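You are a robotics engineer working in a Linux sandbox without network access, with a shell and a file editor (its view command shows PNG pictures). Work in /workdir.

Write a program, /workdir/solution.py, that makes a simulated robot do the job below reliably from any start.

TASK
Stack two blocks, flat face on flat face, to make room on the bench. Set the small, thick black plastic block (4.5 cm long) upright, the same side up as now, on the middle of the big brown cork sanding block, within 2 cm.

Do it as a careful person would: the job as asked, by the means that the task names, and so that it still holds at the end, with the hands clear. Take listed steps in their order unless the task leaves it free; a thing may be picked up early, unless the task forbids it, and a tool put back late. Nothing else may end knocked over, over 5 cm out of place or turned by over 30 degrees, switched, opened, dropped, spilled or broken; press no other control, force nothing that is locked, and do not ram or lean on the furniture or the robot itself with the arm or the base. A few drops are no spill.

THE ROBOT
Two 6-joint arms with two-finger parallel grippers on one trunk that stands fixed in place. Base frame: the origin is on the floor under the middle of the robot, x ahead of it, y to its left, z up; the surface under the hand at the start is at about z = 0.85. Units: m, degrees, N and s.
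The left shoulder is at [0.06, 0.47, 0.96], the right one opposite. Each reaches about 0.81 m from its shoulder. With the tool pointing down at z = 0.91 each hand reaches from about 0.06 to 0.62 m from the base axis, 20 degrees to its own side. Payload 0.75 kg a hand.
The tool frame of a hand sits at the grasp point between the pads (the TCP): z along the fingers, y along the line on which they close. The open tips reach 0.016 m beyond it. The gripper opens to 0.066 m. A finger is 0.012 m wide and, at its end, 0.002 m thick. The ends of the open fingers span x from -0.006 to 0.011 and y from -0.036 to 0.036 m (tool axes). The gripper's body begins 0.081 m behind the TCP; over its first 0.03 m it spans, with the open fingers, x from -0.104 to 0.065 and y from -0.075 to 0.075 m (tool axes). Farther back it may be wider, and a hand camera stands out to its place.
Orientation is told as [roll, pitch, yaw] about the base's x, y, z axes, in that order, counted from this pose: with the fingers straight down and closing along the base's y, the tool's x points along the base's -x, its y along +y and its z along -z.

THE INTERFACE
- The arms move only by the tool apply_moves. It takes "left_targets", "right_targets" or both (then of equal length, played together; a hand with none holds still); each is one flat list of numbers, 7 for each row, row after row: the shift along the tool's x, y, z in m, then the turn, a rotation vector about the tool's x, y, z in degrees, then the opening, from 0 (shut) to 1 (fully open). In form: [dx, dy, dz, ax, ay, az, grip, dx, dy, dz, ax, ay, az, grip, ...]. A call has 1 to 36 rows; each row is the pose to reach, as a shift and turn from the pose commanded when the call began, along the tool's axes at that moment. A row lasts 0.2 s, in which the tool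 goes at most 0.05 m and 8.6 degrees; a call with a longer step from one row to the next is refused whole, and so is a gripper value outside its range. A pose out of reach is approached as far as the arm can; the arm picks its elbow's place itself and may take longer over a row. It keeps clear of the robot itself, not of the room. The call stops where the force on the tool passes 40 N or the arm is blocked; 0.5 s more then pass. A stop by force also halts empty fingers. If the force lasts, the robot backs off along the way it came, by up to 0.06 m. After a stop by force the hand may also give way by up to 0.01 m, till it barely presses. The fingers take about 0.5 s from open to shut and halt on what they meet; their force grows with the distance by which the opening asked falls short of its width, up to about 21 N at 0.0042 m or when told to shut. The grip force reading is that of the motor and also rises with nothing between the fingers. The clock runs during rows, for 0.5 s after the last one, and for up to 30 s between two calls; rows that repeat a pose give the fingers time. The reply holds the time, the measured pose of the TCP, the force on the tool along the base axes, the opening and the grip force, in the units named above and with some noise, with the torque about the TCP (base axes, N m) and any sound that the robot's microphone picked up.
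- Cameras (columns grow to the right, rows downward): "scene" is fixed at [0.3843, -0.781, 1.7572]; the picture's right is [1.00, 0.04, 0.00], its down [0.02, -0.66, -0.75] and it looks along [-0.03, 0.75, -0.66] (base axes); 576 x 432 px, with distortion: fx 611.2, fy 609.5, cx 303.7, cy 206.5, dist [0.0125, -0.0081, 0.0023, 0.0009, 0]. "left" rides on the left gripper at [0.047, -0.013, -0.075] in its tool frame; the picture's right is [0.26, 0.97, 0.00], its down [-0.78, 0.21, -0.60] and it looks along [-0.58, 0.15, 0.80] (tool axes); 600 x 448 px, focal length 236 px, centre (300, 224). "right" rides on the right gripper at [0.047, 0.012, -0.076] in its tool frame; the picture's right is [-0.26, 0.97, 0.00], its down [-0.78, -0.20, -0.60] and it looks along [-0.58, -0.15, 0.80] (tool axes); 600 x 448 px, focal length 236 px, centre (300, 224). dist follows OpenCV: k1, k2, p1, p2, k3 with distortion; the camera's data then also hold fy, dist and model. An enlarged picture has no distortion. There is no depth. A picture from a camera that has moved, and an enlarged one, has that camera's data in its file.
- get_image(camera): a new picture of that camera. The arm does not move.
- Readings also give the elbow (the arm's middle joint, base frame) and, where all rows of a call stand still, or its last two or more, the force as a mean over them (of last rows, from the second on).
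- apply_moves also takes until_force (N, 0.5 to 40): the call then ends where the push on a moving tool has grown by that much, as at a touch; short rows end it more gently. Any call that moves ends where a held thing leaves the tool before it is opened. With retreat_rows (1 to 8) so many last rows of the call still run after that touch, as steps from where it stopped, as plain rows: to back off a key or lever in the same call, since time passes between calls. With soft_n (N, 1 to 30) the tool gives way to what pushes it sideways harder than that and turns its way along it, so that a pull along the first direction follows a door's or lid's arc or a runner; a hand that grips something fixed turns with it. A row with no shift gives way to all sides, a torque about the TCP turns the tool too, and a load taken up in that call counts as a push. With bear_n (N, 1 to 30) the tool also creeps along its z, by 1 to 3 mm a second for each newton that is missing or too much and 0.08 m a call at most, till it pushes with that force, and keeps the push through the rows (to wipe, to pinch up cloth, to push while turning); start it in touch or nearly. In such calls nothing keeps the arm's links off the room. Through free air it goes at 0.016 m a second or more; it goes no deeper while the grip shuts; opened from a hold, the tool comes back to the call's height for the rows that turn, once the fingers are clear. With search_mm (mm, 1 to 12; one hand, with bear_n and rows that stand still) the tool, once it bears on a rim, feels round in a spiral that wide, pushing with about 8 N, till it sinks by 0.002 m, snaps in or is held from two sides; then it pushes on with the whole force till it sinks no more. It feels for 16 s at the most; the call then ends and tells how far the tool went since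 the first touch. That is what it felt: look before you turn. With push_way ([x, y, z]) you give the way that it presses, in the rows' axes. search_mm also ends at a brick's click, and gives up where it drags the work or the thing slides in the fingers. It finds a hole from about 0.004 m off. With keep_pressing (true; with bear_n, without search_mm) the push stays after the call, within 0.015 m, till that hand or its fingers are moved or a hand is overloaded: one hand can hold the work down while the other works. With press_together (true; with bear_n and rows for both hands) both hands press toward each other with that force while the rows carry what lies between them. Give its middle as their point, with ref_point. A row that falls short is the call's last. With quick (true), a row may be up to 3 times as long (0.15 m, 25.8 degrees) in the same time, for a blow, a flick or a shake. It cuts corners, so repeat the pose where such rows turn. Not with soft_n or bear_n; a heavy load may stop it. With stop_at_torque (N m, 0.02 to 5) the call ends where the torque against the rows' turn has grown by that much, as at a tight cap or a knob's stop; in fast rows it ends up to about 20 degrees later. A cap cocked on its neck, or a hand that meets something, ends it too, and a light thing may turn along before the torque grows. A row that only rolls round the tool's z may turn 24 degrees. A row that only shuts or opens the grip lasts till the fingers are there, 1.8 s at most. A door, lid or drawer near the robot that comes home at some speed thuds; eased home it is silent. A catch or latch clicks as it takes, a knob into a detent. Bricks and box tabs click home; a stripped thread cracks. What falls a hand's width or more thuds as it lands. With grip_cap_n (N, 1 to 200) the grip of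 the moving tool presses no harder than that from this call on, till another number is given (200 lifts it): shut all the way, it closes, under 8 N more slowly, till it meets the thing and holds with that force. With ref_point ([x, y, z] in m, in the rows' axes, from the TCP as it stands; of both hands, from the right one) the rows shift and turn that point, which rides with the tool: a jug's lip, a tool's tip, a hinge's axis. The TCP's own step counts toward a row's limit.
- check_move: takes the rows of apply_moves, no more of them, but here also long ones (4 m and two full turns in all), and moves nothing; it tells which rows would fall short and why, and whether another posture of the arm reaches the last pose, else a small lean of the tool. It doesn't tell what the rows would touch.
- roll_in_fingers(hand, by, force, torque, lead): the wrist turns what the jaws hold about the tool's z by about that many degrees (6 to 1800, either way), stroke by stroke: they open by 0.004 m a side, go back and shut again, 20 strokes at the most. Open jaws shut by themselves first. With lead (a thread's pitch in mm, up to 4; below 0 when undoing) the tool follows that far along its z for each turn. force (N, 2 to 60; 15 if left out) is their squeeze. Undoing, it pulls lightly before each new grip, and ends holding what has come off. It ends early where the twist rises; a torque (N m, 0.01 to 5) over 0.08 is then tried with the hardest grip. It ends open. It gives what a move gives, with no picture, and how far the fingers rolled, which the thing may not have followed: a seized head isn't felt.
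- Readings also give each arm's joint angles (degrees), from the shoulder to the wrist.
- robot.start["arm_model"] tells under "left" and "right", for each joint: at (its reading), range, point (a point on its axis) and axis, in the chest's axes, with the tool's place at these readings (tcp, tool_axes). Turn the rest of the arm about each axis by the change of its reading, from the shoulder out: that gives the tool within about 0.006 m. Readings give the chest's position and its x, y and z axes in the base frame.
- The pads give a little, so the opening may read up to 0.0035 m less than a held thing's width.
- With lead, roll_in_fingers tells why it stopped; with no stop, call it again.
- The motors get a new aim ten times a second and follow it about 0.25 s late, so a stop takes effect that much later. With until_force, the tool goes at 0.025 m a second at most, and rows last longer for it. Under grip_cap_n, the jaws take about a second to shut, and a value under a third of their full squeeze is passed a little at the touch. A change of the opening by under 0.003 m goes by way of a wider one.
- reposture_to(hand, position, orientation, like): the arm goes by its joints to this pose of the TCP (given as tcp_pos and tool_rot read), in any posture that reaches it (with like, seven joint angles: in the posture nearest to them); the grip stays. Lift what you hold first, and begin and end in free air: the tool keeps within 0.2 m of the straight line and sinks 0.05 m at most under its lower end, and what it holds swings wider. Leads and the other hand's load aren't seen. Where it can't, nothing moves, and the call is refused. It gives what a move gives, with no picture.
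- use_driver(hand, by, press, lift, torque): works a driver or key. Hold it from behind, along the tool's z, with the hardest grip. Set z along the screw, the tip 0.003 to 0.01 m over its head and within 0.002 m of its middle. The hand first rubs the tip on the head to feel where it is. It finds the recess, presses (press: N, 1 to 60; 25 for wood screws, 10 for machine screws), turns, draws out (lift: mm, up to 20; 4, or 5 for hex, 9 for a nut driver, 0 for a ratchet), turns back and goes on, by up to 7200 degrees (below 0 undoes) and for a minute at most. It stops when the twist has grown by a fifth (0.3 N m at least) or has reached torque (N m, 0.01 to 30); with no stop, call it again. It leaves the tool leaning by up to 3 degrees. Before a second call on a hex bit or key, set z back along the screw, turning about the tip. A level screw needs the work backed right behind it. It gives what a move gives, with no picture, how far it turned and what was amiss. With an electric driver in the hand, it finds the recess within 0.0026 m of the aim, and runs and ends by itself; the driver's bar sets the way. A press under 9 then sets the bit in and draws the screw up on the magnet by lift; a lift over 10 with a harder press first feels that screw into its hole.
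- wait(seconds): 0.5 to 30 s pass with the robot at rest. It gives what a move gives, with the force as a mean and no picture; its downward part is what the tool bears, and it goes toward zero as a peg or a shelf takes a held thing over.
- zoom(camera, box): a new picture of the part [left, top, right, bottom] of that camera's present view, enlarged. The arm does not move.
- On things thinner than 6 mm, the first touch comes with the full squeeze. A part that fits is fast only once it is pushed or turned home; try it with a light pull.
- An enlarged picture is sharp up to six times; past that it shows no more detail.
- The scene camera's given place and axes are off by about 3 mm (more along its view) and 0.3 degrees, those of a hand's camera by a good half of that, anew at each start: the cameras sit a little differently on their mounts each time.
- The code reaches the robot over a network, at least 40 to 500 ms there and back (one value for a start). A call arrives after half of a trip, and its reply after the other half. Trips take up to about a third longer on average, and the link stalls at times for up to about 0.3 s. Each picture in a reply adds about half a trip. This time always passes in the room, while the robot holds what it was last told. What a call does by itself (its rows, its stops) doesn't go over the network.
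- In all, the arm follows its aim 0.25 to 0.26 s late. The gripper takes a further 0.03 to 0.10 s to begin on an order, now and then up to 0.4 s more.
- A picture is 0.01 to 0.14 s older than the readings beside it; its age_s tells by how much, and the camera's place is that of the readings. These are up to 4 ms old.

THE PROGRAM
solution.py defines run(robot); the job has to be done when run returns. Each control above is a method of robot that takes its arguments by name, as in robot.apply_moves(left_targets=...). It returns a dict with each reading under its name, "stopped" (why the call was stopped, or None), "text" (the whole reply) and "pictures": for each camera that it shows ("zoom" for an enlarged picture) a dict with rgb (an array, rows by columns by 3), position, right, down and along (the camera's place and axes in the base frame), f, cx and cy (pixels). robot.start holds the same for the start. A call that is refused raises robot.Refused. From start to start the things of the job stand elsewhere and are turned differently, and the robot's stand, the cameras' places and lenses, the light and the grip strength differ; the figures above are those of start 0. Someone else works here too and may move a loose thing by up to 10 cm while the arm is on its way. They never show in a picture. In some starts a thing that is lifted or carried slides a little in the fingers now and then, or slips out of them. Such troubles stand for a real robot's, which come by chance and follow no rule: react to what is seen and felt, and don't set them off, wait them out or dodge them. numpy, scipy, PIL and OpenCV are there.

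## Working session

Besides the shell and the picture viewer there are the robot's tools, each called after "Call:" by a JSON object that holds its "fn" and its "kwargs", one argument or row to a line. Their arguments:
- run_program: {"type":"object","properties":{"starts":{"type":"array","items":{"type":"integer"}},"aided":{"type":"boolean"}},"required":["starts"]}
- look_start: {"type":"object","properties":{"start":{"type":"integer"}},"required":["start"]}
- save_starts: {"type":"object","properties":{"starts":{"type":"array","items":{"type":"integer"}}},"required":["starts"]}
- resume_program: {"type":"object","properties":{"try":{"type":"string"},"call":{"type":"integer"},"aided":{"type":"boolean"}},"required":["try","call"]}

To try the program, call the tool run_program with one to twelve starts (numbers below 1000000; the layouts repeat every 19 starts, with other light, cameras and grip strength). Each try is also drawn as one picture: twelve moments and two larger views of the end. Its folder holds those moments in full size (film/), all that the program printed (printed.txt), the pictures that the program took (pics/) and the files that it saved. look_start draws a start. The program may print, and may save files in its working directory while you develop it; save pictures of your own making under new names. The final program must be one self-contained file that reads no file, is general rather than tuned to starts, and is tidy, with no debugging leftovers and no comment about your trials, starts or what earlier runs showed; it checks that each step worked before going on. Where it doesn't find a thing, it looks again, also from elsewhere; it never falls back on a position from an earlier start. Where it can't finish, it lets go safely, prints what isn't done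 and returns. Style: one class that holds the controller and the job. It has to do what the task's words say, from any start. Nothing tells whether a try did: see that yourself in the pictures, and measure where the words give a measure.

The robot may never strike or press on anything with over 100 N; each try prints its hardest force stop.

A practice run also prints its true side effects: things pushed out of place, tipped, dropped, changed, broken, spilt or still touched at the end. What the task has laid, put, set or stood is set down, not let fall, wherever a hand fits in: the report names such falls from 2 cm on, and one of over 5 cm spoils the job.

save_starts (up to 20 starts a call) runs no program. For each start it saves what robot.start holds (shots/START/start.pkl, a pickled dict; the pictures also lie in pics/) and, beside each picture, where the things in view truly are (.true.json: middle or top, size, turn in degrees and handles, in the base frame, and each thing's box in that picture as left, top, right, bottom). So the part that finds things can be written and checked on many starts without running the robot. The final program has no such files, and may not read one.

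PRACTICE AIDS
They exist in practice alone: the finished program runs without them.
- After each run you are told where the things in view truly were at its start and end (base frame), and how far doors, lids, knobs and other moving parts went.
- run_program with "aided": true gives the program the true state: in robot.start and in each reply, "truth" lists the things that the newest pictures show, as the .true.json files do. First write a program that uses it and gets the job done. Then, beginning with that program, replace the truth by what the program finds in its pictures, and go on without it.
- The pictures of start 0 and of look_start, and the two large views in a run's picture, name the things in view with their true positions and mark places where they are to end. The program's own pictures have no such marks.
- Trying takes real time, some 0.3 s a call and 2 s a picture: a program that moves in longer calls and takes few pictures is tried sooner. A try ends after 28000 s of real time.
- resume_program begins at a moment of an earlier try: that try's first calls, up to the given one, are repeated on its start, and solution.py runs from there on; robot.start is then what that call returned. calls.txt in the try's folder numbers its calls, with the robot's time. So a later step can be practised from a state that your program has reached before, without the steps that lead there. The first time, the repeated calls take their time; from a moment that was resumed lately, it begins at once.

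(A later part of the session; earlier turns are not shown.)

Call:
{"fn": "run_program", "kwargs": {
  "starts": [16,17,26,24,15,6],
  "aided": true
}}

```text
start 16: the program ran to its end; ended at 190 s after 151 calls; force stops 0; side effects: none; picture: runs/008_start16/film.png
truly, at the start (base frame, m): droop block middle [0.469, 0.071, 0.858], turned -90.0 degrees; sanding block middle [0.519, 0.164, 0.865], turned -58.0 degrees; pack C connector middle [0.606, -0.061, 0.879], turned to -0.0 degrees (shut 0.0, open 40.0); pliers handle middle [0.339, 0.342, 0.858], turned to 0.0 degrees (shut 0.0, open 32.0); battery pack middle [0.606, -0.047, 0.869], turned -90.0 degrees; pliers middle [0.346, 0.373, 0.857], turned -153.0 degrees; body clip middle [0.381, 0.454, 0.914], turned -65.0 degrees; charging lead plug middle [0.615, -0.173, 0.853], turned 0.0 degrees; right body post middle [0.386, 0.455, 0.909], turned to -0.0 degrees (shut -90.0, open 90.0); hex driver middle [0.539, 0.317, 0.859], turned 1.0 degrees; front wheel middle [0.328, 0.503, 0.896], turned -86.0 degrees; right steering knuckle middle [0.334, 0.503, 0.896], turned to 0.0 degrees (shut -14.0, open 14.0); left body post middle [0.476, 0.459, 0.909], turned to -0.0 degrees (shut -90.0, open 90.0); pack D connector middle [0.706, -0.061, 0.879], turned to -0.0 degrees (shut 0.0, open 40.0); battery pack middle [0.706, -0.047, 0.869], turned -90.0 degrees; nylon spacer middle [0.573, 0.264, 0.852], turned -86.0 degrees
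truly, at the end (base frame, m): droop block middle [0.519, 0.164, 0.888], turned -150.0 degrees; sanding block middle [0.517, 0.162, 0.865], turned -58.0 degrees; body clip middle [0.381, 0.454, 0.914], turned -65.0 degrees; right body post middle [0.386, 0.455, 0.909], turned to -0.0 degrees (shut -90.0, open 90.0); front wheel middle [0.328, 0.503, 0.896], turned -86.0 degrees; right steering knuckle middle [0.334, 0.503, 0.896], turned to 0.0 degrees (shut -14.0, open 14.0); pliers middle [0.346, 0.373, 0.857], turned -153.0 degrees; pliers handle middle [0.339, 0.342, 0.858], turned to 0.0 degrees (shut 0.0, open 32.0); right front battery strap middle [0.349, 0.59, 0.895], turned -90.0 degrees; left body post middle [0.476, 0.459, 0.909], turned to -0.0 degrees (shut -90.0, open 90.0); pack A connector middle [0.343, 0.634, 0.907], turned to -0.0 degrees (shut 0.0, open 40.0); battery pack middle [0.338, 0.648, 0.9], turned -87.0 degrees; hex driver middle [0.539, 0.317, 0.859], turned 1.0 degrees; right rear battery strap middle [0.343, 0.683, 0.896], turned -90.0 degrees; front wheel middle [0.531, 0.515, 0.896], turned 94.0 degrees; model car middle [0.434, 0.619, 0.936], turned -90.0 degrees
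truly, parts that move: pack C connector turns from 0 (shut) to 40 (open) degrees: -0 at the start, -0 to -0 on the way, -0 at the end; pliers handle turns from 0 (shut) to 32 (open) degrees: 0 at the start, 0 to 0 on the way, 0 at the end; right body post turns from -90 (shut) to 90 (open) degrees: -0 at the start, -0 to -0 on the way, -0 at the end; right steering knuckle turns from -14 (shut) to 14 (open) degrees: 0 at the start, 0 to 0 on the way, 0 at the end; left body post turns from -90 (shut) to 90 (open) degrees: -0 at the start, -0 to -0 on the way, -0 at the end; pack D connector turns from 0 (shut) to 40 (open) degrees: -0 at the start, -0 to -0 on the way, -0 at the end; pack A connector turns from 0 (shut) to 40 (open) degrees: -0 at the start, -0 to -0 on the way, -0 at the end; left steering knuckle turns from -14 (shut) to 14 (open) degrees: 0 at the start, 0 to 0 on the way, 0 at the end
Setback: injected drop.
Done: the block lies 3 mm from the cork's middle.

start 17: the program ran to its end; ended at 183 s after 149 calls; force stops 0; side effects: none; picture: runs/008_start17/film.png
truly, at the start (base frame, m): droop block middle [0.334, 0.042, 0.858], turned -90.0 degrees; sanding block middle [0.477, 0.177, 0.865], turned -156.0 degrees; pliers handle middle [0.339, 0.392, 0.858], turned to 0.0 degrees (shut 0.0, open 32.0); pliers middle [0.346, 0.423, 0.857], turned -153.0 degrees; body clip middle [0.381, 0.504, 0.914], turned -65.0 degrees; pack C connector middle [0.606, -0.011, 0.879], turned to -0.0 degrees (shut 0.0, open 40.0); hex driver middle [0.539, 0.367, 0.859], turned 1.0 degrees; right body post middle [0.385, 0.505, 0.909], turned to -0.0 degrees (shut -90.0, open 90.0); battery pack middle [0.606, 0.003, 0.869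], turned -90.0 degrees; left body post middle [0.476, 0.509, 0.909], turned to -0.0 degrees (shut -90.0, open 90.0); charging lead plug middle [0.615, -0.123, 0.853], turned 0.0 degrees; front wheel middle [0.328, 0.553, 0.896], turned -86.0 degrees; nylon spacer middle [0.573, 0.314, 0.852], turned -86.0 degrees; pack D connector middle [0.706, -0.011, 0.879], turned to -0.0 degrees (shut 0.0, open 40.0); battery pack middle [0.706, 0.003, 0.869], turned -90.0 degrees; black battery lead middle [0.35, 0.629, 0.909]
truly, at the end (base frame, m): droop block middle [0.48, 0.175, 0.888], turned -88.0 degrees; sanding block middle [0.477, 0.177, 0.865], turned -156.0 degrees; pliers middle [0.346, 0.423, 0.857], turned -153.0 degrees; pliers handle middle [0.339, 0.392, 0.858], turned to 0.0 degrees (shut 0.0, open 32.0); right body post middle [0.385, 0.505, 0.909], turned to -0.0 degrees (shut -90.0, open 90.0); front wheel middle [0.328, 0.553, 0.896], turned -86.0 degrees; left body post middle [0.476, 0.509, 0.909], turned to -0.0 degrees (shut -90.0, open 90.0); right front battery strap middle [0.349, 0.64, 0.895], turned -90.0 degrees; hex driver middle [0.539, 0.367, 0.859], turned 1.0 degrees; right battery plug middle [0.344, 0.66, 0.907], turned 4.0 degrees; pack A connector middle [0.343, 0.684, 0.907], turned to -0.0 degrees (shut 0.0, open 40.0); battery pack middle [0.338, 0.698, 0.9], turned -86.0 degrees; steering wheel middle [0.616, -0.444, 1.002], turned to 0.0 degrees (shut 0.0, open 35.0); front wheel middle [0.531, 0.566, 0.896], turned 94.0 degrees; car stand middle [0.422, 0.668, 0.863], turned -90.0 degrees; model car middle [0.434, 0.669, 0.936], turned -90.0 degrees
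truly, parts that move: pliers handle turns from 0 (shut) to 32 (open) degrees: 0 at the start, 0 to 0 on the way, 0 at the end; pack C connector turns from 0 (shut) to 40 (open) degrees: -0 at the start, -0 to -0 on the way, -0 at the end; right body post turns from -90 (shut) to 90 (open) degrees: -0 at the start, -0 to -0 on the way, -0 at the end; left body post turns from -90 (shut) to 90 (open) degrees: -0 at the start, -0 to -0 on the way, -0 at the end; pack D connector turns from 0 (shut) to 40 (open) degrees: -0 at the start, -0 to -0 on the way, -0 at the end; pack A connector turns from 0 (shut) to 40 (open) degrees: -0 at the start, -0 to -0 on the way, -0 at the end; left steering knuckle turns from -14 (shut) to 14 (open) degrees: 0 at the start, 0 to 0 on the way, 0 at the end; charger start key slides from 0 (shut) to 2 (open) mm: -0 at the start, -0 to -0 on the way, -0 at the end
Setback: injected drop.
Setback: the block has been moved.
Done: the block lies 3 mm from the cork's middle.

start 26: the program ran to its end; ended at 76 s after 56 calls; force stops 0; side effects: none; picture: runs/008_start26/film.png
truly, at the start (base frame, m): droop block middle [0.418, -0.036, 0.858], turned -90.0 degrees; sanding block middle [0.348, 0.095, 0.865], turned 174.0 degrees; hex driver middle [0.489, 0.267, 0.859], turned 1.0 degrees; pliers handle middle [0.289, 0.292, 0.858], turned to 0.0 degrees (shut 0.0, open 32.0); pliers middle [0.296, 0.323, 0.857], turned -153.0 degrees; body clip middle [0.331, 0.404, 0.914], turned -65.0 degrees; right body post middle [0.335, 0.405, 0.909], turned to -0.0 degrees (shut -90.0, open 90.0); nylon spacer middle [0.523, 0.214, 0.852], turned -86.0 degrees; left body post middle [0.426, 0.409, 0.909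], turned to -0.0 degrees (shut -90.0, open 90.0); pack C connector middle [0.556, -0.111, 0.879], turned to -0.0 degrees (shut 0.0, open 40.0); battery pack middle [0.556, -0.097, 0.869], turned -90.0 degrees; right steering knuckle middle [0.284, 0.453, 0.896], turned to 0.0 degrees (shut -14.0, open 14.0); front wheel middle [0.278, 0.453, 0.896], turned -86.0 degrees; hook and loop roll middle [0.618, 0.254, 0.856], turned -86.0 degrees; front wheel middle [0.481, 0.465, 0.896], turned 94.0 degrees; charging lead plug middle [0.565, -0.223, 0.853], turned 0.0 degrees
truly, at the end (base frame, m): droop block middle [0.341, 0.092, 0.888], turned -39.0 degrees; sanding block middle [0.348, 0.095, 0.865], turned 174.0 degrees; body clip middle [0.331, 0.404, 0.914], turned -65.0 degrees; right body post middle [0.335, 0.405, 0.909], turned to -0.0 degrees (shut -90.0, open 90.0); front wheel middle [0.278, 0.453, 0.896], turned -86.0 degrees; right steering knuckle middle [0.284, 0.453, 0.896], turned to 0.0 degrees (shut -14.0, open 14.0); right front battery strap middle [0.299, 0.54, 0.895], turned -90.0 degrees; pliers middle [0.296, 0.323, 0.857], turned -153.0 degrees; left body post middle [0.426, 0.409, 0.909], turned to -0.0 degrees (shut -90.0, open 90.0); pliers handle middle [0.289, 0.292, 0.858], turned to 0.0 degrees (shut 0.0, open 32.0); battery pack middle [0.288, 0.598, 0.9], turned -87.0 degrees; model car middle [0.384, 0.569, 0.936], turned -90.0 degrees; front wheel middle [0.481, 0.465, 0.896], turned 94.0 degrees; car stand middle [0.372, 0.568, 0.863], turned -90.0 degrees; left front battery strap middle [0.462, 0.555, 0.895], turned -90.0 degrees; hex driver middle [0.489, 0.267, 0.859], turned 1.0 degrees
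truly, parts that move: pliers handle turns from 0 (shut) to 32 (open) degrees: 0 at the start, 0 to 0 on the way, 0 at the end; right body post turns from -90 (shut) to 90 (open) degrees: -0 at the start, -0 to -0 on the way, -0 at the end; left body post turns from -90 (shut) to 90 (open) degrees: -0 at the start, -0 to -0 on the way, -0 at the end; pack C connector turns from 0 (shut) to 40 (open) degrees: -0 at the start, -0 to -0 on the way, -0 at the end; right steering knuckle turns from -14 (shut) to 14 (open) degrees: 0 at the start, 0 to 0 on the way, 0 at the end; pack D connector turns from 0 (shut) to 40 (open) degrees: -0 at the start, -0 to -0 on the way, -0 at the end
Done: the block lies 8 mm from the cork's middle.

start 24: the program ran to its end; ended at 121 s after 101 calls; force stops 0; side effects: none; picture: runs/008_start24/film.png
truly, at the start (base frame, m): droop block middle [0.472, -0.2, 0.858], turned -90.0 degrees; sanding block middle [0.382, 0.061, 0.865], turned -146.0 degrees; hex driver middle [0.489, 0.267, 0.859], turned 1.0 degrees; pliers handle middle [0.289, 0.292, 0.858], turned to 0.0 degrees (shut 0.0, open 32.0); nylon spacer middle [0.523, 0.214, 0.852], turned -86.0 degrees; charging lead plug middle [0.565, -0.223, 0.853], turned 0.0 degrees; pliers middle [0.296, 0.323, 0.857], turned -153.0 degrees; pack C connector middle [0.556, -0.111, 0.879], turned to -0.0 degrees (shut 0.0, open 40.0); battery pack middle [0.556, -0.097, 0.869], turned -90.0 degrees; steering wheel middle [0.565, -0.544, 1.002], turned to 0.0 degrees (shut 0.0, open 35.0); throttle trigger middle [0.61, -0.491, 0.951], turned to -0.0 degrees (shut 0.0, open 24.0); red charging lead middle [0.623, -0.315, 0.853]; black charging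 lead middle [0.626, -0.308, 0.854]; radio transmitter middle [0.61, -0.518, 0.966], turned -90.0 degrees; left body post middle [0.426, 0.409, 0.909], turned to -0.0 degrees (shut -90.0, open 90.0); hook and loop roll middle [0.618, 0.254, 0.856], turned -86.0 degrees
truly, at the end (base frame, m): droop block middle [0.382, 0.06, 0.888], turned -31.0 degrees; sanding block middle [0.384, 0.06, 0.865], turned -146.0 degrees; pliers handle middle [0.289, 0.292, 0.858], turned to 0.0 degrees (shut 0.0, open 32.0); hex driver middle [0.489, 0.267, 0.859], turned 1.0 degrees; steering wheel middle [0.565, -0.544, 1.002], turned to 0.0 degrees (shut 0.0, open 35.0); transmitter power switch middle [0.607, -0.483, 1.042], slid to 0.0 (shut 0.0, open 0.008); steering trim knob middle [0.607, -0.532, 1.043], turned to -0.0 degrees (shut -90.0, open 90.0); throttle trigger middle [0.61, -0.491, 0.951], turned to -0.0 degrees (shut 0.0, open 24.0); radio transmitter middle [0.61, -0.518, 0.966], turned -90.0 degrees; charging lead plug middle [0.565, -0.223, 0.853], turned 0.0 degrees
truly, parts that move: pliers handle turns from 0 (shut) to 32 (open) degrees: 0 at the start, 0 to 0 on the way, 0 at the end; pack C connector turns from 0 (shut) to 40 (open) degrees: -0 at the start, -0 to -0 on the way, -0 at the end; steering wheel turns from 0 (shut) to 35 (open) degrees: 0 at the start, 0 to 0 on the way, 0 at the end; throttle trigger turns from 0 (shut) to 24 (open) degrees: -0 at the start, -0 to -0 on the way, -0 at the end; left body post turns from -90 (shut) to 90 (open) degrees: -0 at the start, -0 to -0 on the way, -0 at the end; charger start key slides from 0 (shut) to 2 (open) mm: -0 at the start, -0 to -0 on the way, -0 at the end; pack D connector turns from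 0 (shut) to 40 (open) degrees: -0 at the start, -0 to -0 on the way, -0 at the end; charger mode switch slides from 0 (shut) to 14 (open) mm: 0 at the start, 0 to 0 on the way, 0 at the end
Done: the block lies 2 mm from the cork's middle.

start 15: the program ran to its end; ended at 103 s after 80 calls; force stops 0; side effects: none; picture: runs/008_start15/film.png
truly, at the start (base frame, m): droop block middle [0.383, 0.021, 0.858], turned -90.0 degrees; sanding block middle [0.501, 0.15, 0.865], turned 83.0 degrees; pliers handle middle [0.339, 0.342, 0.858], turned to 0.0 degrees (shut 0.0, open 32.0); pliers middle [0.346, 0.373, 0.857], turned -153.0 degrees; right body post middle [0.386, 0.455, 0.909], turned to -0.0 degrees (shut -90.0, open 90.0); hex driver middle [0.539, 0.317, 0.859], turned 1.0 degrees; pack C connector middle [0.606, -0.061, 0.879], turned to -0.0 degrees (shut 0.0, open 40.0); front wheel middle [0.328, 0.503, 0.896], turned -86.0 degrees; left body post middle [0.476, 0.459, 0.909], turned to -0.0 degrees (shut -90.0, open 90.0); battery pack middle [0.606, -0.047, 0.869], turned -90.0 degrees; nylon spacer middle [0.573, 0.264, 0.852], turned -86.0 degrees; charging lead plug middle [0.615, -0.173, 0.853], turned 0.0 degrees; red battery lead middle [0.344, 0.579, 0.908]; black battery lead middle [0.35, 0.579, 0.909]
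truly, at the end (base frame, m): droop block middle [0.497, 0.149, 0.888], turned -90.0 degrees; sanding block middle [0.501, 0.15, 0.865], turned 83.0 degrees; right body post middle [0.386, 0.455, 0.909], turned to -0.0 degrees (shut -90.0, open 90.0); front wheel middle [0.328, 0.503, 0.896], turned -86.0 degrees; pliers middle [0.346, 0.373, 0.857], turned -153.0 degrees; pliers handle middle [0.339, 0.342, 0.858], turned to 0.0 degrees (shut 0.0, open 32.0); red battery lead middle [0.344, 0.579, 0.908]; right front battery strap middle [0.349, 0.59, 0.895], turned -90.0 degrees; left body post middle [0.476, 0.459, 0.909], turned to -0.0 degrees (shut -90.0, open 90.0); right battery plug middle [0.344, 0.61, 0.907], turned 3.0 degrees; pack A connector middle [0.343, 0.634, 0.907], turned to -0.0 degrees (shut 0.0, open 40.0); battery pack middle [0.338, 0.648, 0.9], turned -87.0 degrees; hex driver middle [0.539, 0.317, 0.859], turned 1.0 degrees; right rear battery strap middle [0.343, 0.683, 0.896], turned -90.0 degrees; front wheel middle [0.531, 0.515, 0.896], turned 94.0 degrees; model car middle [0.434, 0.619, 0.936], turned -90.0 degrees
truly, parts that move: pliers handle turns from 0 (shut) to 32 (open) degrees: 0 at the start, 0 to 0 on the way, 0 at the end; right body post turns from -90 (shut) to 90 (open) degrees: -0 at the start, -0 to -0 on the way, -0 at the end; pack C connector turns from 0 (shut) to 40 (open) degrees: -0 at the start, -0 to -0 on the way, -0 at the end; left body post turns from -90 (shut) to 90 (open) degrees: -0 at the start, -0 to -0 on the way, -0 at the end; pack A connector turns from 0 (shut) to 40 (open) degrees: -0 at the start, -0 to -0 on the way, -0 at the end; steering wheel turns from 0 (shut) to 35 (open) degrees: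 0 at the start, 0 to 0 on the way, 0 at the end; pack D connector turns from 0 (shut) to 40 (open) degrees: -0 at the start, -0 to -0 on the way, -0 at the end
Done: the block lies 4 mm from the cork's middle.

start 6: the program ran to its end; ended at 162 s after 115 calls; force stops 0; side effects: none; picture: runs/008_start6/film.png
truly, at the start (base frame, m): droop block middle [0.292, -0.063, 0.858], turned -90.0 degrees; sanding block middle [0.423, 0.131, 0.865], turned -8.0 degrees; hex driver middle [0.489, 0.317, 0.859], turned 1.0 degrees; nylon spacer middle [0.523, 0.264, 0.852], turned -86.0 degrees; pliers handle middle [0.289, 0.342, 0.858], turned to 0.0 degrees (shut 0.0, open 32.0); pliers middle [0.296, 0.373, 0.857], turned -153.0 degrees; pack C connector middle [0.556, -0.061, 0.879], turned to -0.0 degrees (shut 0.0, open 40.0); battery pack middle [0.556, -0.047, 0.869], turned -90.0 degrees; body clip middle [0.331, 0.454, 0.914], turned -65.0 degrees; right body post middle [0.335, 0.455, 0.909], turned to -0.0 degrees (shut -90.0, open 90.0); left body post middle [0.426, 0.459, 0.909], turned to -0.0 degrees (shut -90.0, open 90.0); charging lead plug middle [0.565, -0.173, 0.853], turned 0.0 degrees; body clip middle [0.424, 0.463, 0.914], turned -144.0 degrees; hook and loop roll middle [0.618, 0.304, 0.856], turned -86.0 degrees; front wheel middle [0.278, 0.503, 0.896], turned -86.0 degrees; pack D connector middle [0.656, -0.061, 0.879], turned to -0.0 degrees (shut 0.0, open 40.0)
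truly, at the end (base frame, m): droop block middle [0.424, 0.132, 0.888], turned -130.0 degrees; sanding block middle [0.426, 0.134, 0.865], turned -8.0 degrees; right body post middle [0.335, 0.455, 0.909], turned to -0.0 degrees (shut -90.0, open 90.0); front wheel middle [0.278, 0.503, 0.896], turned -86.0 degrees; pliers middle [0.296, 0.373, 0.857], turned -153.0 degrees; pliers handle middle [0.289, 0.342, 0.858], turned to 0.0 degrees (shut 0.0, open 32.0); left body post middle [0.426, 0.459, 0.909], turned to -0.0 degrees (shut -90.0, open 90.0); red battery lead middle [0.294, 0.579, 0.908]; right front battery strap middle [0.299, 0.59, 0.895], turned -90.0 degrees; steering wheel middle [0.566, -0.494, 1.002], turned to 0.0 degrees (shut 0.0, open 35.0); pack A connector middle [0.293, 0.634, 0.907], turned to -0.0 degrees (shut 0.0, open 40.0); hex driver middle [0.489, 0.317, 0.859], turned 1.0 degrees; battery pack middle [0.288, 0.648, 0.9], turned -86.0 degrees; left steering knuckle middle [0.475, 0.515, 0.896], turned to 0.0 degrees (shut -14.0, open 14.0); front wheel middle [0.481, 0.516, 0.896], turned 94.0 degrees; steering trim knob middle [0.607, -0.482, 1.043], turned to -0.0 degrees (shut -90.0, open 90.0)
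truly, parts that move: pliers handle turns from 0 (shut) to 32 (open) degrees: 0 at the start, 0 to 0 on the way, 0 at the end; pack C connector turns from 0 (shut) to 40 (open) degrees: -0 at the start, -0 to -0 on the way, -0 at the end; right body post turns from -90 (shut) to 90 (open) degrees: -0 at the start, -0 to -0 on the way, -0 at the end; left body post turns from -90 (shut) to 90 (open) degrees: -0 at the start, -0 to -0 on the way, -0 at the end; pack D connector turns from 0 (shut) to 40 (open) degrees: -0 at the start, -0 to -0 on the way, -0 at the end; pack A connector turns from 0 (shut) to 40 (open) degrees: -0 at the start, -0 to -0 on the way, -0 at the end; left steering knuckle turns from -14 (shut) to 14 (open) degrees: 0 at the start, 0 to 0 on the way, 0 at the end; steering wheel turns from 0 (shut) to 35 (open) degrees: 0 at the start, 0 to 0 on the way, 0 at the end
Setback: the block is no longer where it was.
Done: the block lies 2 mm from the cork's middle.
```

```bash
cd /workdir && python summ.py 'runs/008_*'
```

```text
008_start15 hcX:68/3 hc:100/0 hc:98/0 hc:68/2 hbX:68/2 hb:100/1 hb:100/0 
   PLAN@30 l c0.2 w24/58 t0>0 T hb:97/2 hb:100/0 u0% td+1 sag+0 u0% hc:56/17 td+0 z888 t0 u0% hcX:70/30 hcX:65/9 hc:100/0 hc:93/5 hc:100/0 hb:100/0
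008_start16 Sc:100/0 Sb:100/0 
   PLAN@9 l c0.2 w24/58 t10>10 T hb:100/1 hb:100/0 u0% td+2 sag+0 u0% hc:60/11 FAULT dropped ([0.465, 0.128, 0.862], -68.0, 90) u0% Sc:100/0 Sb:21/8 
   PLAN@62 l c2.2 w45/66 t30>-15 F hb:100/1 hb:99/0 u0% td+0 td-4 z858 t0 u0% Sc:100/0 Sb:100/0 
   PLAN@129 l c0.2 w24/58 t5>5 T hb:100/1 hb:100/0 u0% td+2 sag+0 u0% hc:68/4 td+0 z888 t0 u1% Sc:100/0 Sb:91/7
008_start17 Sc:100/0 Sb:98/1 
   PLAN@11 l c0.5 w24/58 t0>0 T hb:100/0 hb:100/0 u0% td+4 sag+2 u0% hc:67/5 FAULT dropped ([0.452, 0.087, 0.862], -81.0, 90) u0% Sc:100/0 Sb:99/0 
   PLAN@56 l c1.4 w45/66 t0>45 F hb:100/2 hb:79/19 !!the block has been moved ([0.4, 0.1, 0.862], 20.0, 90) u0% Sc:100/0 Sb:96/3 
   PLAN@84 l c1.6 w45/66 t0>45 F hb:100/2 hb:99/2 u0% td+4 td+8 z858 t0 u0% Sc:100/0 Sb:92/6 
   PLAN@131 l c0.2 w24/58 t0>0 T hb:100/0 hb:100/0 u0% td+4 sag+2 u0% hc:66/4 td-3 z888 t0 u0% Sc:100/0 Sb:97/2
008_start24 Sc:100/0 Sb:100/0 
   PLAN@9 r c0.6 w24/58 t20>20 T hb:100/0 hb:100/0 u0% td+5 sag+5 u0% hc:63/9 td-2 z888 t0 u0% Sc:93/4 Sb:96/3 
   PLAN@64 l c0.2 w24/58 t0>0 T hb:100/0 hb:100/0 u0% td+1 sag+1 u1% hc:66/3 td+1 z888 t0 u2% Sc:100/0 Sb:96/3
008_start26 Sc:90/9 Sb:93/6 
   PLAN@9 r c0.6 w24/58 t25>25 T FAULT goal shifted hb:100/0 hb:100/0 u0% td+3 sag+1 u0% hc:53/0 hc:58/13 td+1 z888 t0 u0% Sc:94/5 Sb:95/2
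008_start6 Sc:96/4 Sb:90/6 
   PLAN@10 l c2.3 w45/59 t10>10 T FAULT goal shifted hb:100/2 hbX:0/66 !!the block is no longer where it was ([0.281, -0.127, 0.858], -100.0, 0) u0% Sc:100/0 Sb:36/47 
   PLAN@42 r c4.5 w24/38 t10>10 F hb:100/0 hb:100/0 u0% td+0 td+0 z858 t0 u0% Sc:99/1 Sb:94/5 
   PLAN@97 l c0.5 w24/44 t15>15 T hb:100/1 hb:100/0 u0% td+2 sag+0 u0% hc:71/7 td+2 z888 t0 u0% Sc:32/33 Sb:96/4
```

```bash
cd /workdir && wc -l core.py && sed -n 1,430p core.py
```

```text
910 core.py
"""Set the small black block on the middle of the cork sanding block.

Poses are 4 x 4 matrices in the base frame. The pose of a block has its origin
in the middle of the underside, x along the longer side and z up.
"""

import cv2
import numpy as np
from scipy import ndimage
from scipy.spatial.transform import Rotation

BENCH = 0.85
WORK_AREA = np.array([0.44, 0.0, BENCH])
WORK_RADIUS = 0.42
CORK = np.array([0.110, 0.062, 0.030])
BLOCK = np.array([0.045, 0.024, 0.016])
# The black block's size when it has fallen on a narrow side or on an end.
TOPPLED = [BLOCK[[0, 2, 1]], BLOCK[[1, 2, 0]]]
BEVEL = 0.001
CELL = 0.004
CLUTTER_HEIGHT = 0.04

SIDES = {"left": 1, "right": -1}
JOINTS = [0, 1, 3, 4, 5, 6]
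FINGERS_DOWN = np.diag([-1.0, 1.0, -1.0, 1.0])
FULL_OPENING = 0.066
FINGER_TIP = 0.016
MOST_TILT = np.radians(50)
EASY_REACH = 0.565
FULL_REACH = 0.598
TRAVEL_HEIGHT = BENCH + 0.16
CARRY_CLEARANCE = 0.014
# From this far short of the cork's middle, a hand's camera sees its near end.
VIEWING_SETBACK = 0.02
# How far each joint's command has to lead it, turning backward and forward.
JOINT_DRAG = np.radians([[-0.2, -2.0, -1.0, -0.3, -0.2, -0.3],
                         [0.2, -0.1, 0.1, 0.3, 0.3, 0.3]])

WANTED_OFFSET = 0.010
ALLOWED_OFFSET = 0.017
ROUNDS = 10


class BlockStacker:
    """Finds both blocks, drives the arms and checks the stack."""

    def __init__(self, robot):
        self.robot = robot
        self.reading = robot.start
        self.scene_eye = robot.start["pictures"]["scene"]["position"]
        self.chest = np.eye(4)
        self.chest[:3, :3] = np.transpose(robot.start["chest axes"])
        self.chest[:3, 3] = robot.start["chest position"]
        self.opening = dict.fromkeys(SIDES, FULL_OPENING)
        self.drag = {hand: JOINT_DRAG.copy() for hand in SIDES}
        self.command, self.aim, self.lead, self.last_turn = {}, {}, {}, {}
        self.reach_margin = 0.0
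        self.held, self.refuge = {}, {}
        self.sag = 0.0
        self.seen, self.last_place = {}, {}
        self.size = {"block": BLOCK, "cork": CORK}
        self.cork_pixels = None
        self.dropped = False
        self.underside = np.zeros(3)
        self.failed_grasps = []
        self.times_stacked = 0
        ticks = np.arange(-WORK_RADIUS, WORK_RADIUS, CELL)
        grid = np.meshgrid(ticks, ticks, [0.0], indexing="ij")
        self.cells = np.concatenate(grid, axis=-1) + WORK_AREA
        self.heights = np.zeros(self.cells.shape[:2])

    # ---------------------------------------------------------------- geometry

    @staticmethod
    def frame(position=(0, 0, 0), turn=(0, 0, 0)):
        pose = np.eye(4)
        pose[:3, :3] = Rotation.from_rotvec(turn).as_matrix()
        pose[:3, 3] = position
        return pose

    @staticmethod
    def between(start, end):
        """Shift and rotation vector from start to end, in start's axes."""
        change = np.linalg.inv(start) @ end
        return change[:3, 3], Rotation.from_matrix(change[:3, :3]).as_rotvec()

    @staticmethod
    def heading(pose):
        return np.arctan2(pose[1, 0], pose[0, 0])

    @staticmethod
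    def apart(first, second):
        """Level distance between two poses."""
        return np.linalg.norm(first[:2, 3] - second[:2, 3])

    def raised(self, pose, height):
        return self.frame((0, 0, height)) @ pose

    def facing(self, pose, heading):
        """The pose turned about its own z to this heading."""
        return pose @ self.frame(turn=(0, 0, heading - self.heading(pose)))

    def levelled(self, pose, height):
        """The pose set level at a height above the bench."""
        return self.frame((*pose[:2, 3], BENCH + height), (0, 0, self.heading(pose)))

    def line(self, start, end, stride, swing):
        """Poses from start to end, at most stride and swing (degrees) apart."""
        shift, turn = self.between(start, end)
        count = int(max(np.linalg.norm(shift) / stride,
                        np.degrees(np.linalg.norm(turn)) / swing)) + 1
        return [start @ self.frame(shift * part, turn * part)
                for part in np.arange(1, count + 1) / count]

    # ------------------------------------------------------------------ vision

    @staticmethod
    def project(view, points):
        ray = points - view["position"]
        depth = np.maximum(ray @ view["along"], 1e-3)
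        x, y = ray @ view["right"] / depth, ray @ view["down"] / depth
        if view.get("dist") is not None:
            k1, k2, p1, p2, k3 = view["dist"]
            rr = np.minimum(x * x + y * y, 1.0)
            radial = 1 + rr * (k1 + rr * (k2 + rr * k3))
            x, y = (x * radial + 2 * p1 * x * y + p2 * (rr + 2 * x * x),
                    y * radial + 2 * p2 * x * y + p1 * (rr + 2 * y * y))
        return view["cx"] + view["f"] * x, view["cy"] + view.get("fy", view["f"]) * y

    def sample(self, view, layer, points):
        """A picture layer's values at points in space; NaN outside the picture."""
        column, row = self.project(view, points)
        return ndimage.map_coordinates(layer, [row - 0.5, column - 0.5], order=1, cval=np.nan)

    @staticmethod
    def analyse(picture):
        """Add layers that tell both blocks from the yellow wood and its shadows.

        Each block gets a shade that rises outward across its outline, and a
        mask of the pixels that may belong to it.
        """
        smooth = cv2.GaussianBlur(picture["rgb"].astype(np.float32), (0, 0), 0.8)
        red, green, blue = cv2.split(smooth + 6)
        hue = (green - blue) / np.maximum(red - blue, 8)
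        saturation = (red - blue) / red
        yellow = np.log(green / blue) - 1.5 * np.log(red / green)
        woody = np.minimum(yellow, 0.35) + 0.5 * np.log(green)
        warm = np.maximum(2.2 * red - 1.2 * blue, 1)
        wood = (woody > np.percentile(woody, 95) - 0.35) & (saturation > 0.25)
        if not wood.any():
            wood[:] = True
        woody -= np.median(woody[wood])
        warm /= np.median(warm[wood])
        brown = ((woody < -0.15) & (abs(hue - 0.43) < 0.22) & (saturation > 0.25)
                 & (warm > np.where(saturation > 0.48, 0.3, 0.42)))
        return dict(picture,
                    block=(np.log(np.clip(warm, 0.2, 1) + 0.2), np.float32(warm < 0.52)),
                    cork=(np.maximum(woody, -0.9), np.float32(brown)),
                    black=np.float32((warm < 0.42) & ~brown),
                    bare=wood & (woody > -0.12))

    def look(self, camera):
        view = self.analyse(self.robot.get_image(camera=camera)["pictures"][camera])
        if camera in SIDES:
            view["tcp"] = self.tool(camera)[:3, 3]
        return view

    def look_closer(self, view, size, pose):
        """An enlarged picture of a box that the fixed camera's view shows."""
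        rows, columns = view["rgb"].shape[:2]
        whole = np.array([columns, rows])
        pixels = np.transpose(self.project(view, self.corners(size, pose)))
        low, high = np.clip([pixels.min(0), pixels.max(0)], 0, whole)
        half = whole / 2 * np.clip(1.8 * max((high - low) / whole), 1 / 6, 1)
        middle = np.clip((low + high) / 2, half, whole - half)
        box = [int(round(edge)) for edge in (*(middle - half), *(middle + half))]
        return self.analyse(self.robot.zoom(camera="scene", box=box)["pictures"]["zoom"])

    @staticmethod
    def corners(size, pose):
        unit = np.array([(x, y, z) for x in (-0.5, 0.5) for y in (-0.5, 0.5) for z in (0, 1)])
        return unit * size @ pose[:3, :3].T + pose[:3, 3]

    def silhouette(self, view, size, pose):
        """Mask of the pixels that a box covers."""
        pixels = np.transpose(self.project(view, self.corners(size, pose)))
        mask = np.zeros(view["rgb"].shape[:2], np.uint8)
        return cv2.fillConvexPoly(mask, cv2.convexHull(np.int32(pixels)), 1) > 0

    @staticmethod
    def outline(size, poses, eye, count):
        """Points on a box's edges, their outward normals and share of its outline."""
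        axes = np.eye(3)
        along, first, second = np.stack([(axes[i], a * axes[i - 1], b * axes[i - 2])
                                         for i in range(3) for a in (-1, 1) for b in (-1, 1)], 1)
        half = size / 2 - BEVEL
        to_base = poses[:, :3, :3].transpose(0, 2, 1)
        centres = poses[:, :3, 3] + poses[:, :3, 2] * size[2] / 2
        eyes = np.einsum("nij,nj->ni", to_base, eye - centres)
        on_rim = (eyes @ first.T > abs(first) @ half) != (eyes @ second.T > abs(second) @ half)
        middles = (first + second) * half
        rays = middles - eyes[:, None]
        normals = np.cross(along, rays / np.linalg.norm(rays, axis=-1, keepdims=True))
        slant = np.linalg.norm(normals, axis=-1) + 1e-9
        normals *= (np.sign((normals * middles).sum(-1)) / slant)[..., None]
        spacing = (np.arange(count) + 0.5) / count * 1.8 - 0.9
        points = (middles + BEVEL * normals)[:, :, None] + (along * half)[:, None] * spacing[:, None]
        shares = np.repeat(on_rim * slant * (along @ size), count, 1)
        return (points.reshape(len(poses), -1, 3) @ to_base + centres[:, None],
                np.repeat(normals @ to_base, count, 1),
                shares / shares.sum(1, keepdims=True))

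    def candidates(self, view, name, size, surface, radius):
        """The likeliest rough poses of a box on a surface, around its origin."""
        shade, mask = view[name]
        possible = np.maximum(mask, view["black"])
        margin = 0.002 + 0.08 * size.min()
        axes, rise = surface[:3, :2], surface[:3, 2] * size[2] / 2
        ticks = np.arange(-radius, radius, margin)
        offsets = np.stack(np.meshgrid(ticks, ticks), -1).reshape(-1, 2)
        centres = offsets[np.hypot(*offsets.T) < radius] @ axes.T + surface[:3, 3] + rise
        angles = np.arange(12) * np.pi / 6
        ring = np.c_[np.cos(angles), np.sin(angles)] @ axes.T
        core = self.sample(view, possible, centres[:, None] + ring * 0.3 * size[1]) > 0.5
        centres = centres[core.mean(1) > 0.4]
        body = np.vstack([ring * 0.3 * size[1], ring * 0.4 * size[0]])
        centres = centres[(self.sample(view, mask, centres[:, None] + body) > 0.5).mean(1) > 0.1]
        around = self.sample(view, possible, centres[:, None] + ring * 0.9 * size.max()) < 0.5
        centres = centres[around.mean(1) > 0.1]
        if not len(centres):
            return []
        yaws = np.arange(15) * np.pi / 15
        scores = []
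        for yaw in yaws:
            poses = np.tile(surface @ self.frame(turn=(0, 0, yaw)), (len(centres), 1, 1))
            poses[:, :3, 3] = centres - rise
            points, normals, shares = self.outline(size, poses, view["position"], 3)
            inner, outer = points - margin * normals, points + margin * normals
            contrast = self.sample(view, shade, outer) - self.sample(view, shade, inner)
            edge = np.clip(contrast / 0.3, 0, 1) * self.sample(view, mask, inner)
            hollow = 1 - self.sample(view, possible, (inner + centres[:, None]) / 2)
            scores.append(np.nansum(shares * edge, 1) - np.nansum(shares * hollow, 1))
        best_yaw, score = yaws[np.argmax(scores, 0)], np.max(scores, 0)
        found = []
        while len(found) < 6 and score.max() > 0.15:
            best = score.argmax()
            pose = surface @ self.frame(turn=(0, 0, best_yaw[best]))
            pose[:3, 3] = centres[best] - rise
            found.append(pose)
            score[np.linalg.norm(centres - centres[best], axis=1) < 0.3 * size.max()] = 0
        return found

    def fit(self, view, name, size, pose, pivot, height_doubt, tilt_doubt):
        """Fit a box's outline to the edges in a view.

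        The surface under it may rise at the pivot and tilt about it by the
        given doubts. Returns the pose, the share of the outline that lies on
        edges, and a misfit: the share that is in plain view without an edge,
        plus a penalty for an unlikely height or tilt.
        """
        shade, mask = view[name]
        pivot = self.frame(pivot)
        local = np.linalg.inv(pivot) @ pose
        prior = np.array([0.1, 0.1, height_doubt, tilt_doubt, tilt_doubt, 1]) ** -2
        pixel = abs((pose[:3, 3] - view["position"]) @ view["along"]) / view["f"]
        gap, noise = max(0.0005, 1.5 * pixel), 0.0002 + 0.3 * pixel
        change = np.zeros(6)
        widest = 0.004 + 0.2 * size.min()
        for window in (widest, widest, *np.geomspace(widest, 0.0015, 8)):
            points, normals, shares = self.outline(size, pose[None], view["position"], 14)
            points, normals, shares = points[shares > 0], normals[shares > 0], shares[shares > 0]
            steps = np.linspace(-1, 1, 61) * max(window, 2.5 * pixel)
            probes, out = points[:, None] + normals[:, None] * steps[:, None], normals[:, None]
            rise = np.nan_to_num(self.sample(view, shade, probes + gap * out)
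                                 - self.sample(view, shade, probes - gap * out))
            own = self.sample(view, mask, probes - (gap + 0.0015) * out) > 0.5
            best = np.argmax(rise * own * (1 - 0.3 * abs(steps / steps[-1])), 1)
            peak = (rise * own)[np.arange(len(best)), best]
            near_peak = abs(steps - steps[best, None]) < 2 * gap
            ridge = np.maximum(rise - 0.6 * peak[:, None], 0) * near_peak + 1e-12
            misses, sharp = ridge @ steps / ridge.sum(1), peak > 0.1
            slopes = np.c_[normals, np.cross(points - pivot[:3, 3] - change[:3], normals)]
            update = np.zeros(6)
            for power in (1, 2, 2, 2, 2):
                outlying = 1 + ((misses - slopes @ update) / max(window / 3, 2 * noise)) ** 2
                weights = 25 * sharp * shares / noise ** 2 / outlying ** power
                update = np.linalg.solve(slopes.T * weights @ slopes + np.diag(prior),
                                         slopes.T @ (weights * misses) - prior * change)
            change += update
            pose = pivot @ self.frame(change[:3], change[3:]) @ local
        matched = sharp & (abs(misses - slopes @ update) < 0.012 * size.max() + pixel)
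        hidden = ~(self.sample(view, view["black"], points + 3 * gap * normals) < 0.5)
        if name == "block":
            hidden |= self.sample(view, view["cork"][1] - mask, points - 3 * gap * normals) > 0.5
        unlikely = (change[2] / 0.015) ** 2 + (np.hypot(*change[3:5]) / 0.12) ** 2
        return pose, shares @ matched, shares @ ~(hidden | matched) + 0.1 * unlikely

    @staticmethod
    def best_fit(fits, least):
        """The best of the fits that match at least this share of an outline, or None."""
        convincing = [fit for fit in fits if fit[1] >= least and fit[2] <= 0.4 * fit[1]]
        return max(convincing, key=lambda fit: fit[1] - fit[2], default=None)

    def possible_sizes(self, name):
        if name == "cork":
            return [CORK]
        return [BLOCK, *TOPPLED] if self.dropped else [BLOCK]

    def find_in_scene(self, view, name):
        """A block's pose and its size as it lies, by the fixed camera; else None."""
        fits = []
        for size in self.possible_sizes(name):
            roughs = self.candidates(view, name, size, self.frame(WORK_AREA), WORK_RADIUS)[:4]
            if name == "block":
                top = self.cork_top(self.seen["cork"])
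                roughs[:0] = self.candidates(view, name, size, top, 0.06)[:1]
            handicap = 0.1 if name == "block" and size is not BLOCK else 0.0
            for rough in roughs:
                close = self.look_closer(view, size, rough)
                pose, matched, misfit = self.fit(close, name, size, rough, rough[:3, 3], 1e-4, 1e-3)
                if matched > 0.9:
                    return pose, size
                fits.append((pose, matched, misfit + handicap, size))
        best = self.best_fit(fits, 0.6 if name == "block" else 0.5)
        return best and (best[0], best[3])

    def find_by_hand(self, view, name, size, guess, radius, least):
        """A box's pose near a guess, as the looking arm's readings place it, or None."""
        fits = [self.fit(view, name, size, rough, view["tcp"], 0.004, 0.02)
                for rough in (guess, *self.candidates(view, name, size, guess, radius))]
        best = self.best_fit(fits, least)
        return best and best[0]

    def cork_top(self, cork):
        return cork @ self.frame((0, 0, CORK[2]))

    def map_heights(self, view):
        """Estimate how high everything but the black block stands on the bench."""
        clutter = np.uint8(view["cork"][0] < -0.5)
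        for name, pose in self.seen.items():
            clutter[self.silhouette(view, self.size[name] + 0.008, pose)] = 0
        clutter = np.float32(cv2.morphologyEx(clutter, cv2.MORPH_CLOSE, np.ones((5, 5))))
        levels = np.linspace(0, CLUTTER_HEIGHT, 8, endpoint=False)
        blocked = [~(self.sample(view, clutter, self.cells + (0, 0, z)) < 0.5) for z in levels]
        self.heights = np.cumprod(blocked, 0).sum(0) * levels[1]
        cork = self.seen["cork"]
        local = (self.cells - cork[:3, 3]) @ cork[:3, :2]
        self.heights[(abs(local) < CORK[:2] / 2).all(-1)] = CORK[2]

    def check_cork(self):
        """Raise if the fixed camera now shows bare bench where it saw the cork."""
        uncovered = self.look("scene")["bare"] & self.cork_pixels
        if uncovered.sum() > 20 + 0.2 * self.cork_pixels.sum():
            raise RuntimeError("the cork has been moved")

    # -------------------------------------------------------------------- arms

    def tool(self, hand):
        turn = Rotation.from_euler("xyz", self.reading[f"{hand}_tool_rot"], degrees=True)
        return self.frame(self.reading[f"{hand}_tcp_pos"], turn.as_rotvec()) @ FINGERS_DOWN

    def shoulder(self, hand):
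        return (self.chest @ self.frame(self.robot.start["arm_model"][hand]["point"][1]))[:3, 3]

    def stretch(self, hand, tool):
        """Distance from the shoulder to the wrist with the tool at this pose."""
        model = self.robot.start["arm_model"][hand]
        length = np.linalg.norm(np.subtract(model["tcp"], model["point"][5]))
        return np.linalg.norm(tool[:3, 3] - length * tool[:3, 2] - self.shoulder(hand))

    def forward(self, hand, angles):
        """The tool's pose and Jacobian at these joint angles."""
        model = self.robot.start["arm_model"][hand]
        link, axes, points = self.chest, [], []
        for joint, angle in zip(JOINTS, angles):
            axis, point = np.array(model["axis"][joint]), np.array(model["point"][joint])
            axes.append(link[:3, :3] @ axis)
            points.append(link[:3, :3] @ point + link[:3, 3])
            turn = axis * (angle - np.radians(model["at"][joint]))
            link = link @ self.frame(point, turn) @ self.frame(-point)
        rest = Rotation.from_matrix(np.transpose(model["tool_axes"])).as_rotvec()
        tool = link @ self.frame(model["tcp"], rest)
        return tool, np.hstack([np.cross(axes, tool[:3, 3] - np.array(points)), axes]).T

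    def inverse(self, hand, tool, angles):
        """The joint angles near the given ones that put the tool at this pose."""
        for _ in range(30):
            reached, jacobian = self.forward(hand, angles)
            error = np.concatenate([reached[:3, :3] @ part for part in self.between(reached, tool)])
            if abs(error).max() < 2e-5:
                break
            step = np.linalg.solve(jacobian.T @ jacobian + 1e-4 * np.eye(6), jacobian.T @ error)
            angles = angles + np.clip(step, -0.2, 0.2)
        return angles

    def anchor(self, hand):
        """Note where the joints are and how far their commands lead them."""
        angles = np.radians(self.reading[f"{hand}_joint angles"])[JOINTS]
        self.aim[hand] = self.inverse(hand, self.tool(hand), angles)
        self.lead[hand] = self.inverse(hand, self.command[hand], angles) - self.aim[hand]

    def reset_command(self, hand):
        """Give an absolute order, so that the pose the rows count from is known."""
        self.command[hand] = self.raised(self.tool(hand), 0.01)
        self.reading = self.robot.reposture_to(
            hand=hand, position=self.command[hand][:3, 3].tolist(),
            orientation=list(self.reading[f"{hand}_tool_rot"]),
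            like=list(self.reading[f"{hand}_joint angles"]))
        self.anchor(hand)

    def send(self, hand, commands):
        """Play commanded poses. False if the arm is stopped; raises if the block is lost."""
        poses = [self.command[hand]]
        for command in commands:
            poses += self.line(poses[-1], command, 0.048, 7.5)
        for first in range(1, len(poses), 20):
            batch, rows = poses[first:first + 20], []
            for pose in batch:
                shift, turn = self.between(self.command[hand], pose)
                rows += [*shift, *np.degrees(turn), self.opening[hand] / FULL_OPENING]
            self.reading = self.robot.apply_moves(**{f"{hand}_targets": list(map(float, rows))})
            self.command[hand] = batch[-1]
            if self.reading["stopped"]:
                self.command[hand] = self.tool(hand)
                self.anchor(hand)
            if hand in self.held:
                self.last_place["block"] = self.tool(hand)
                if not self.grips(hand, self.held[hand]):
                    del self.held[hand]
                    self.dropped = True
```

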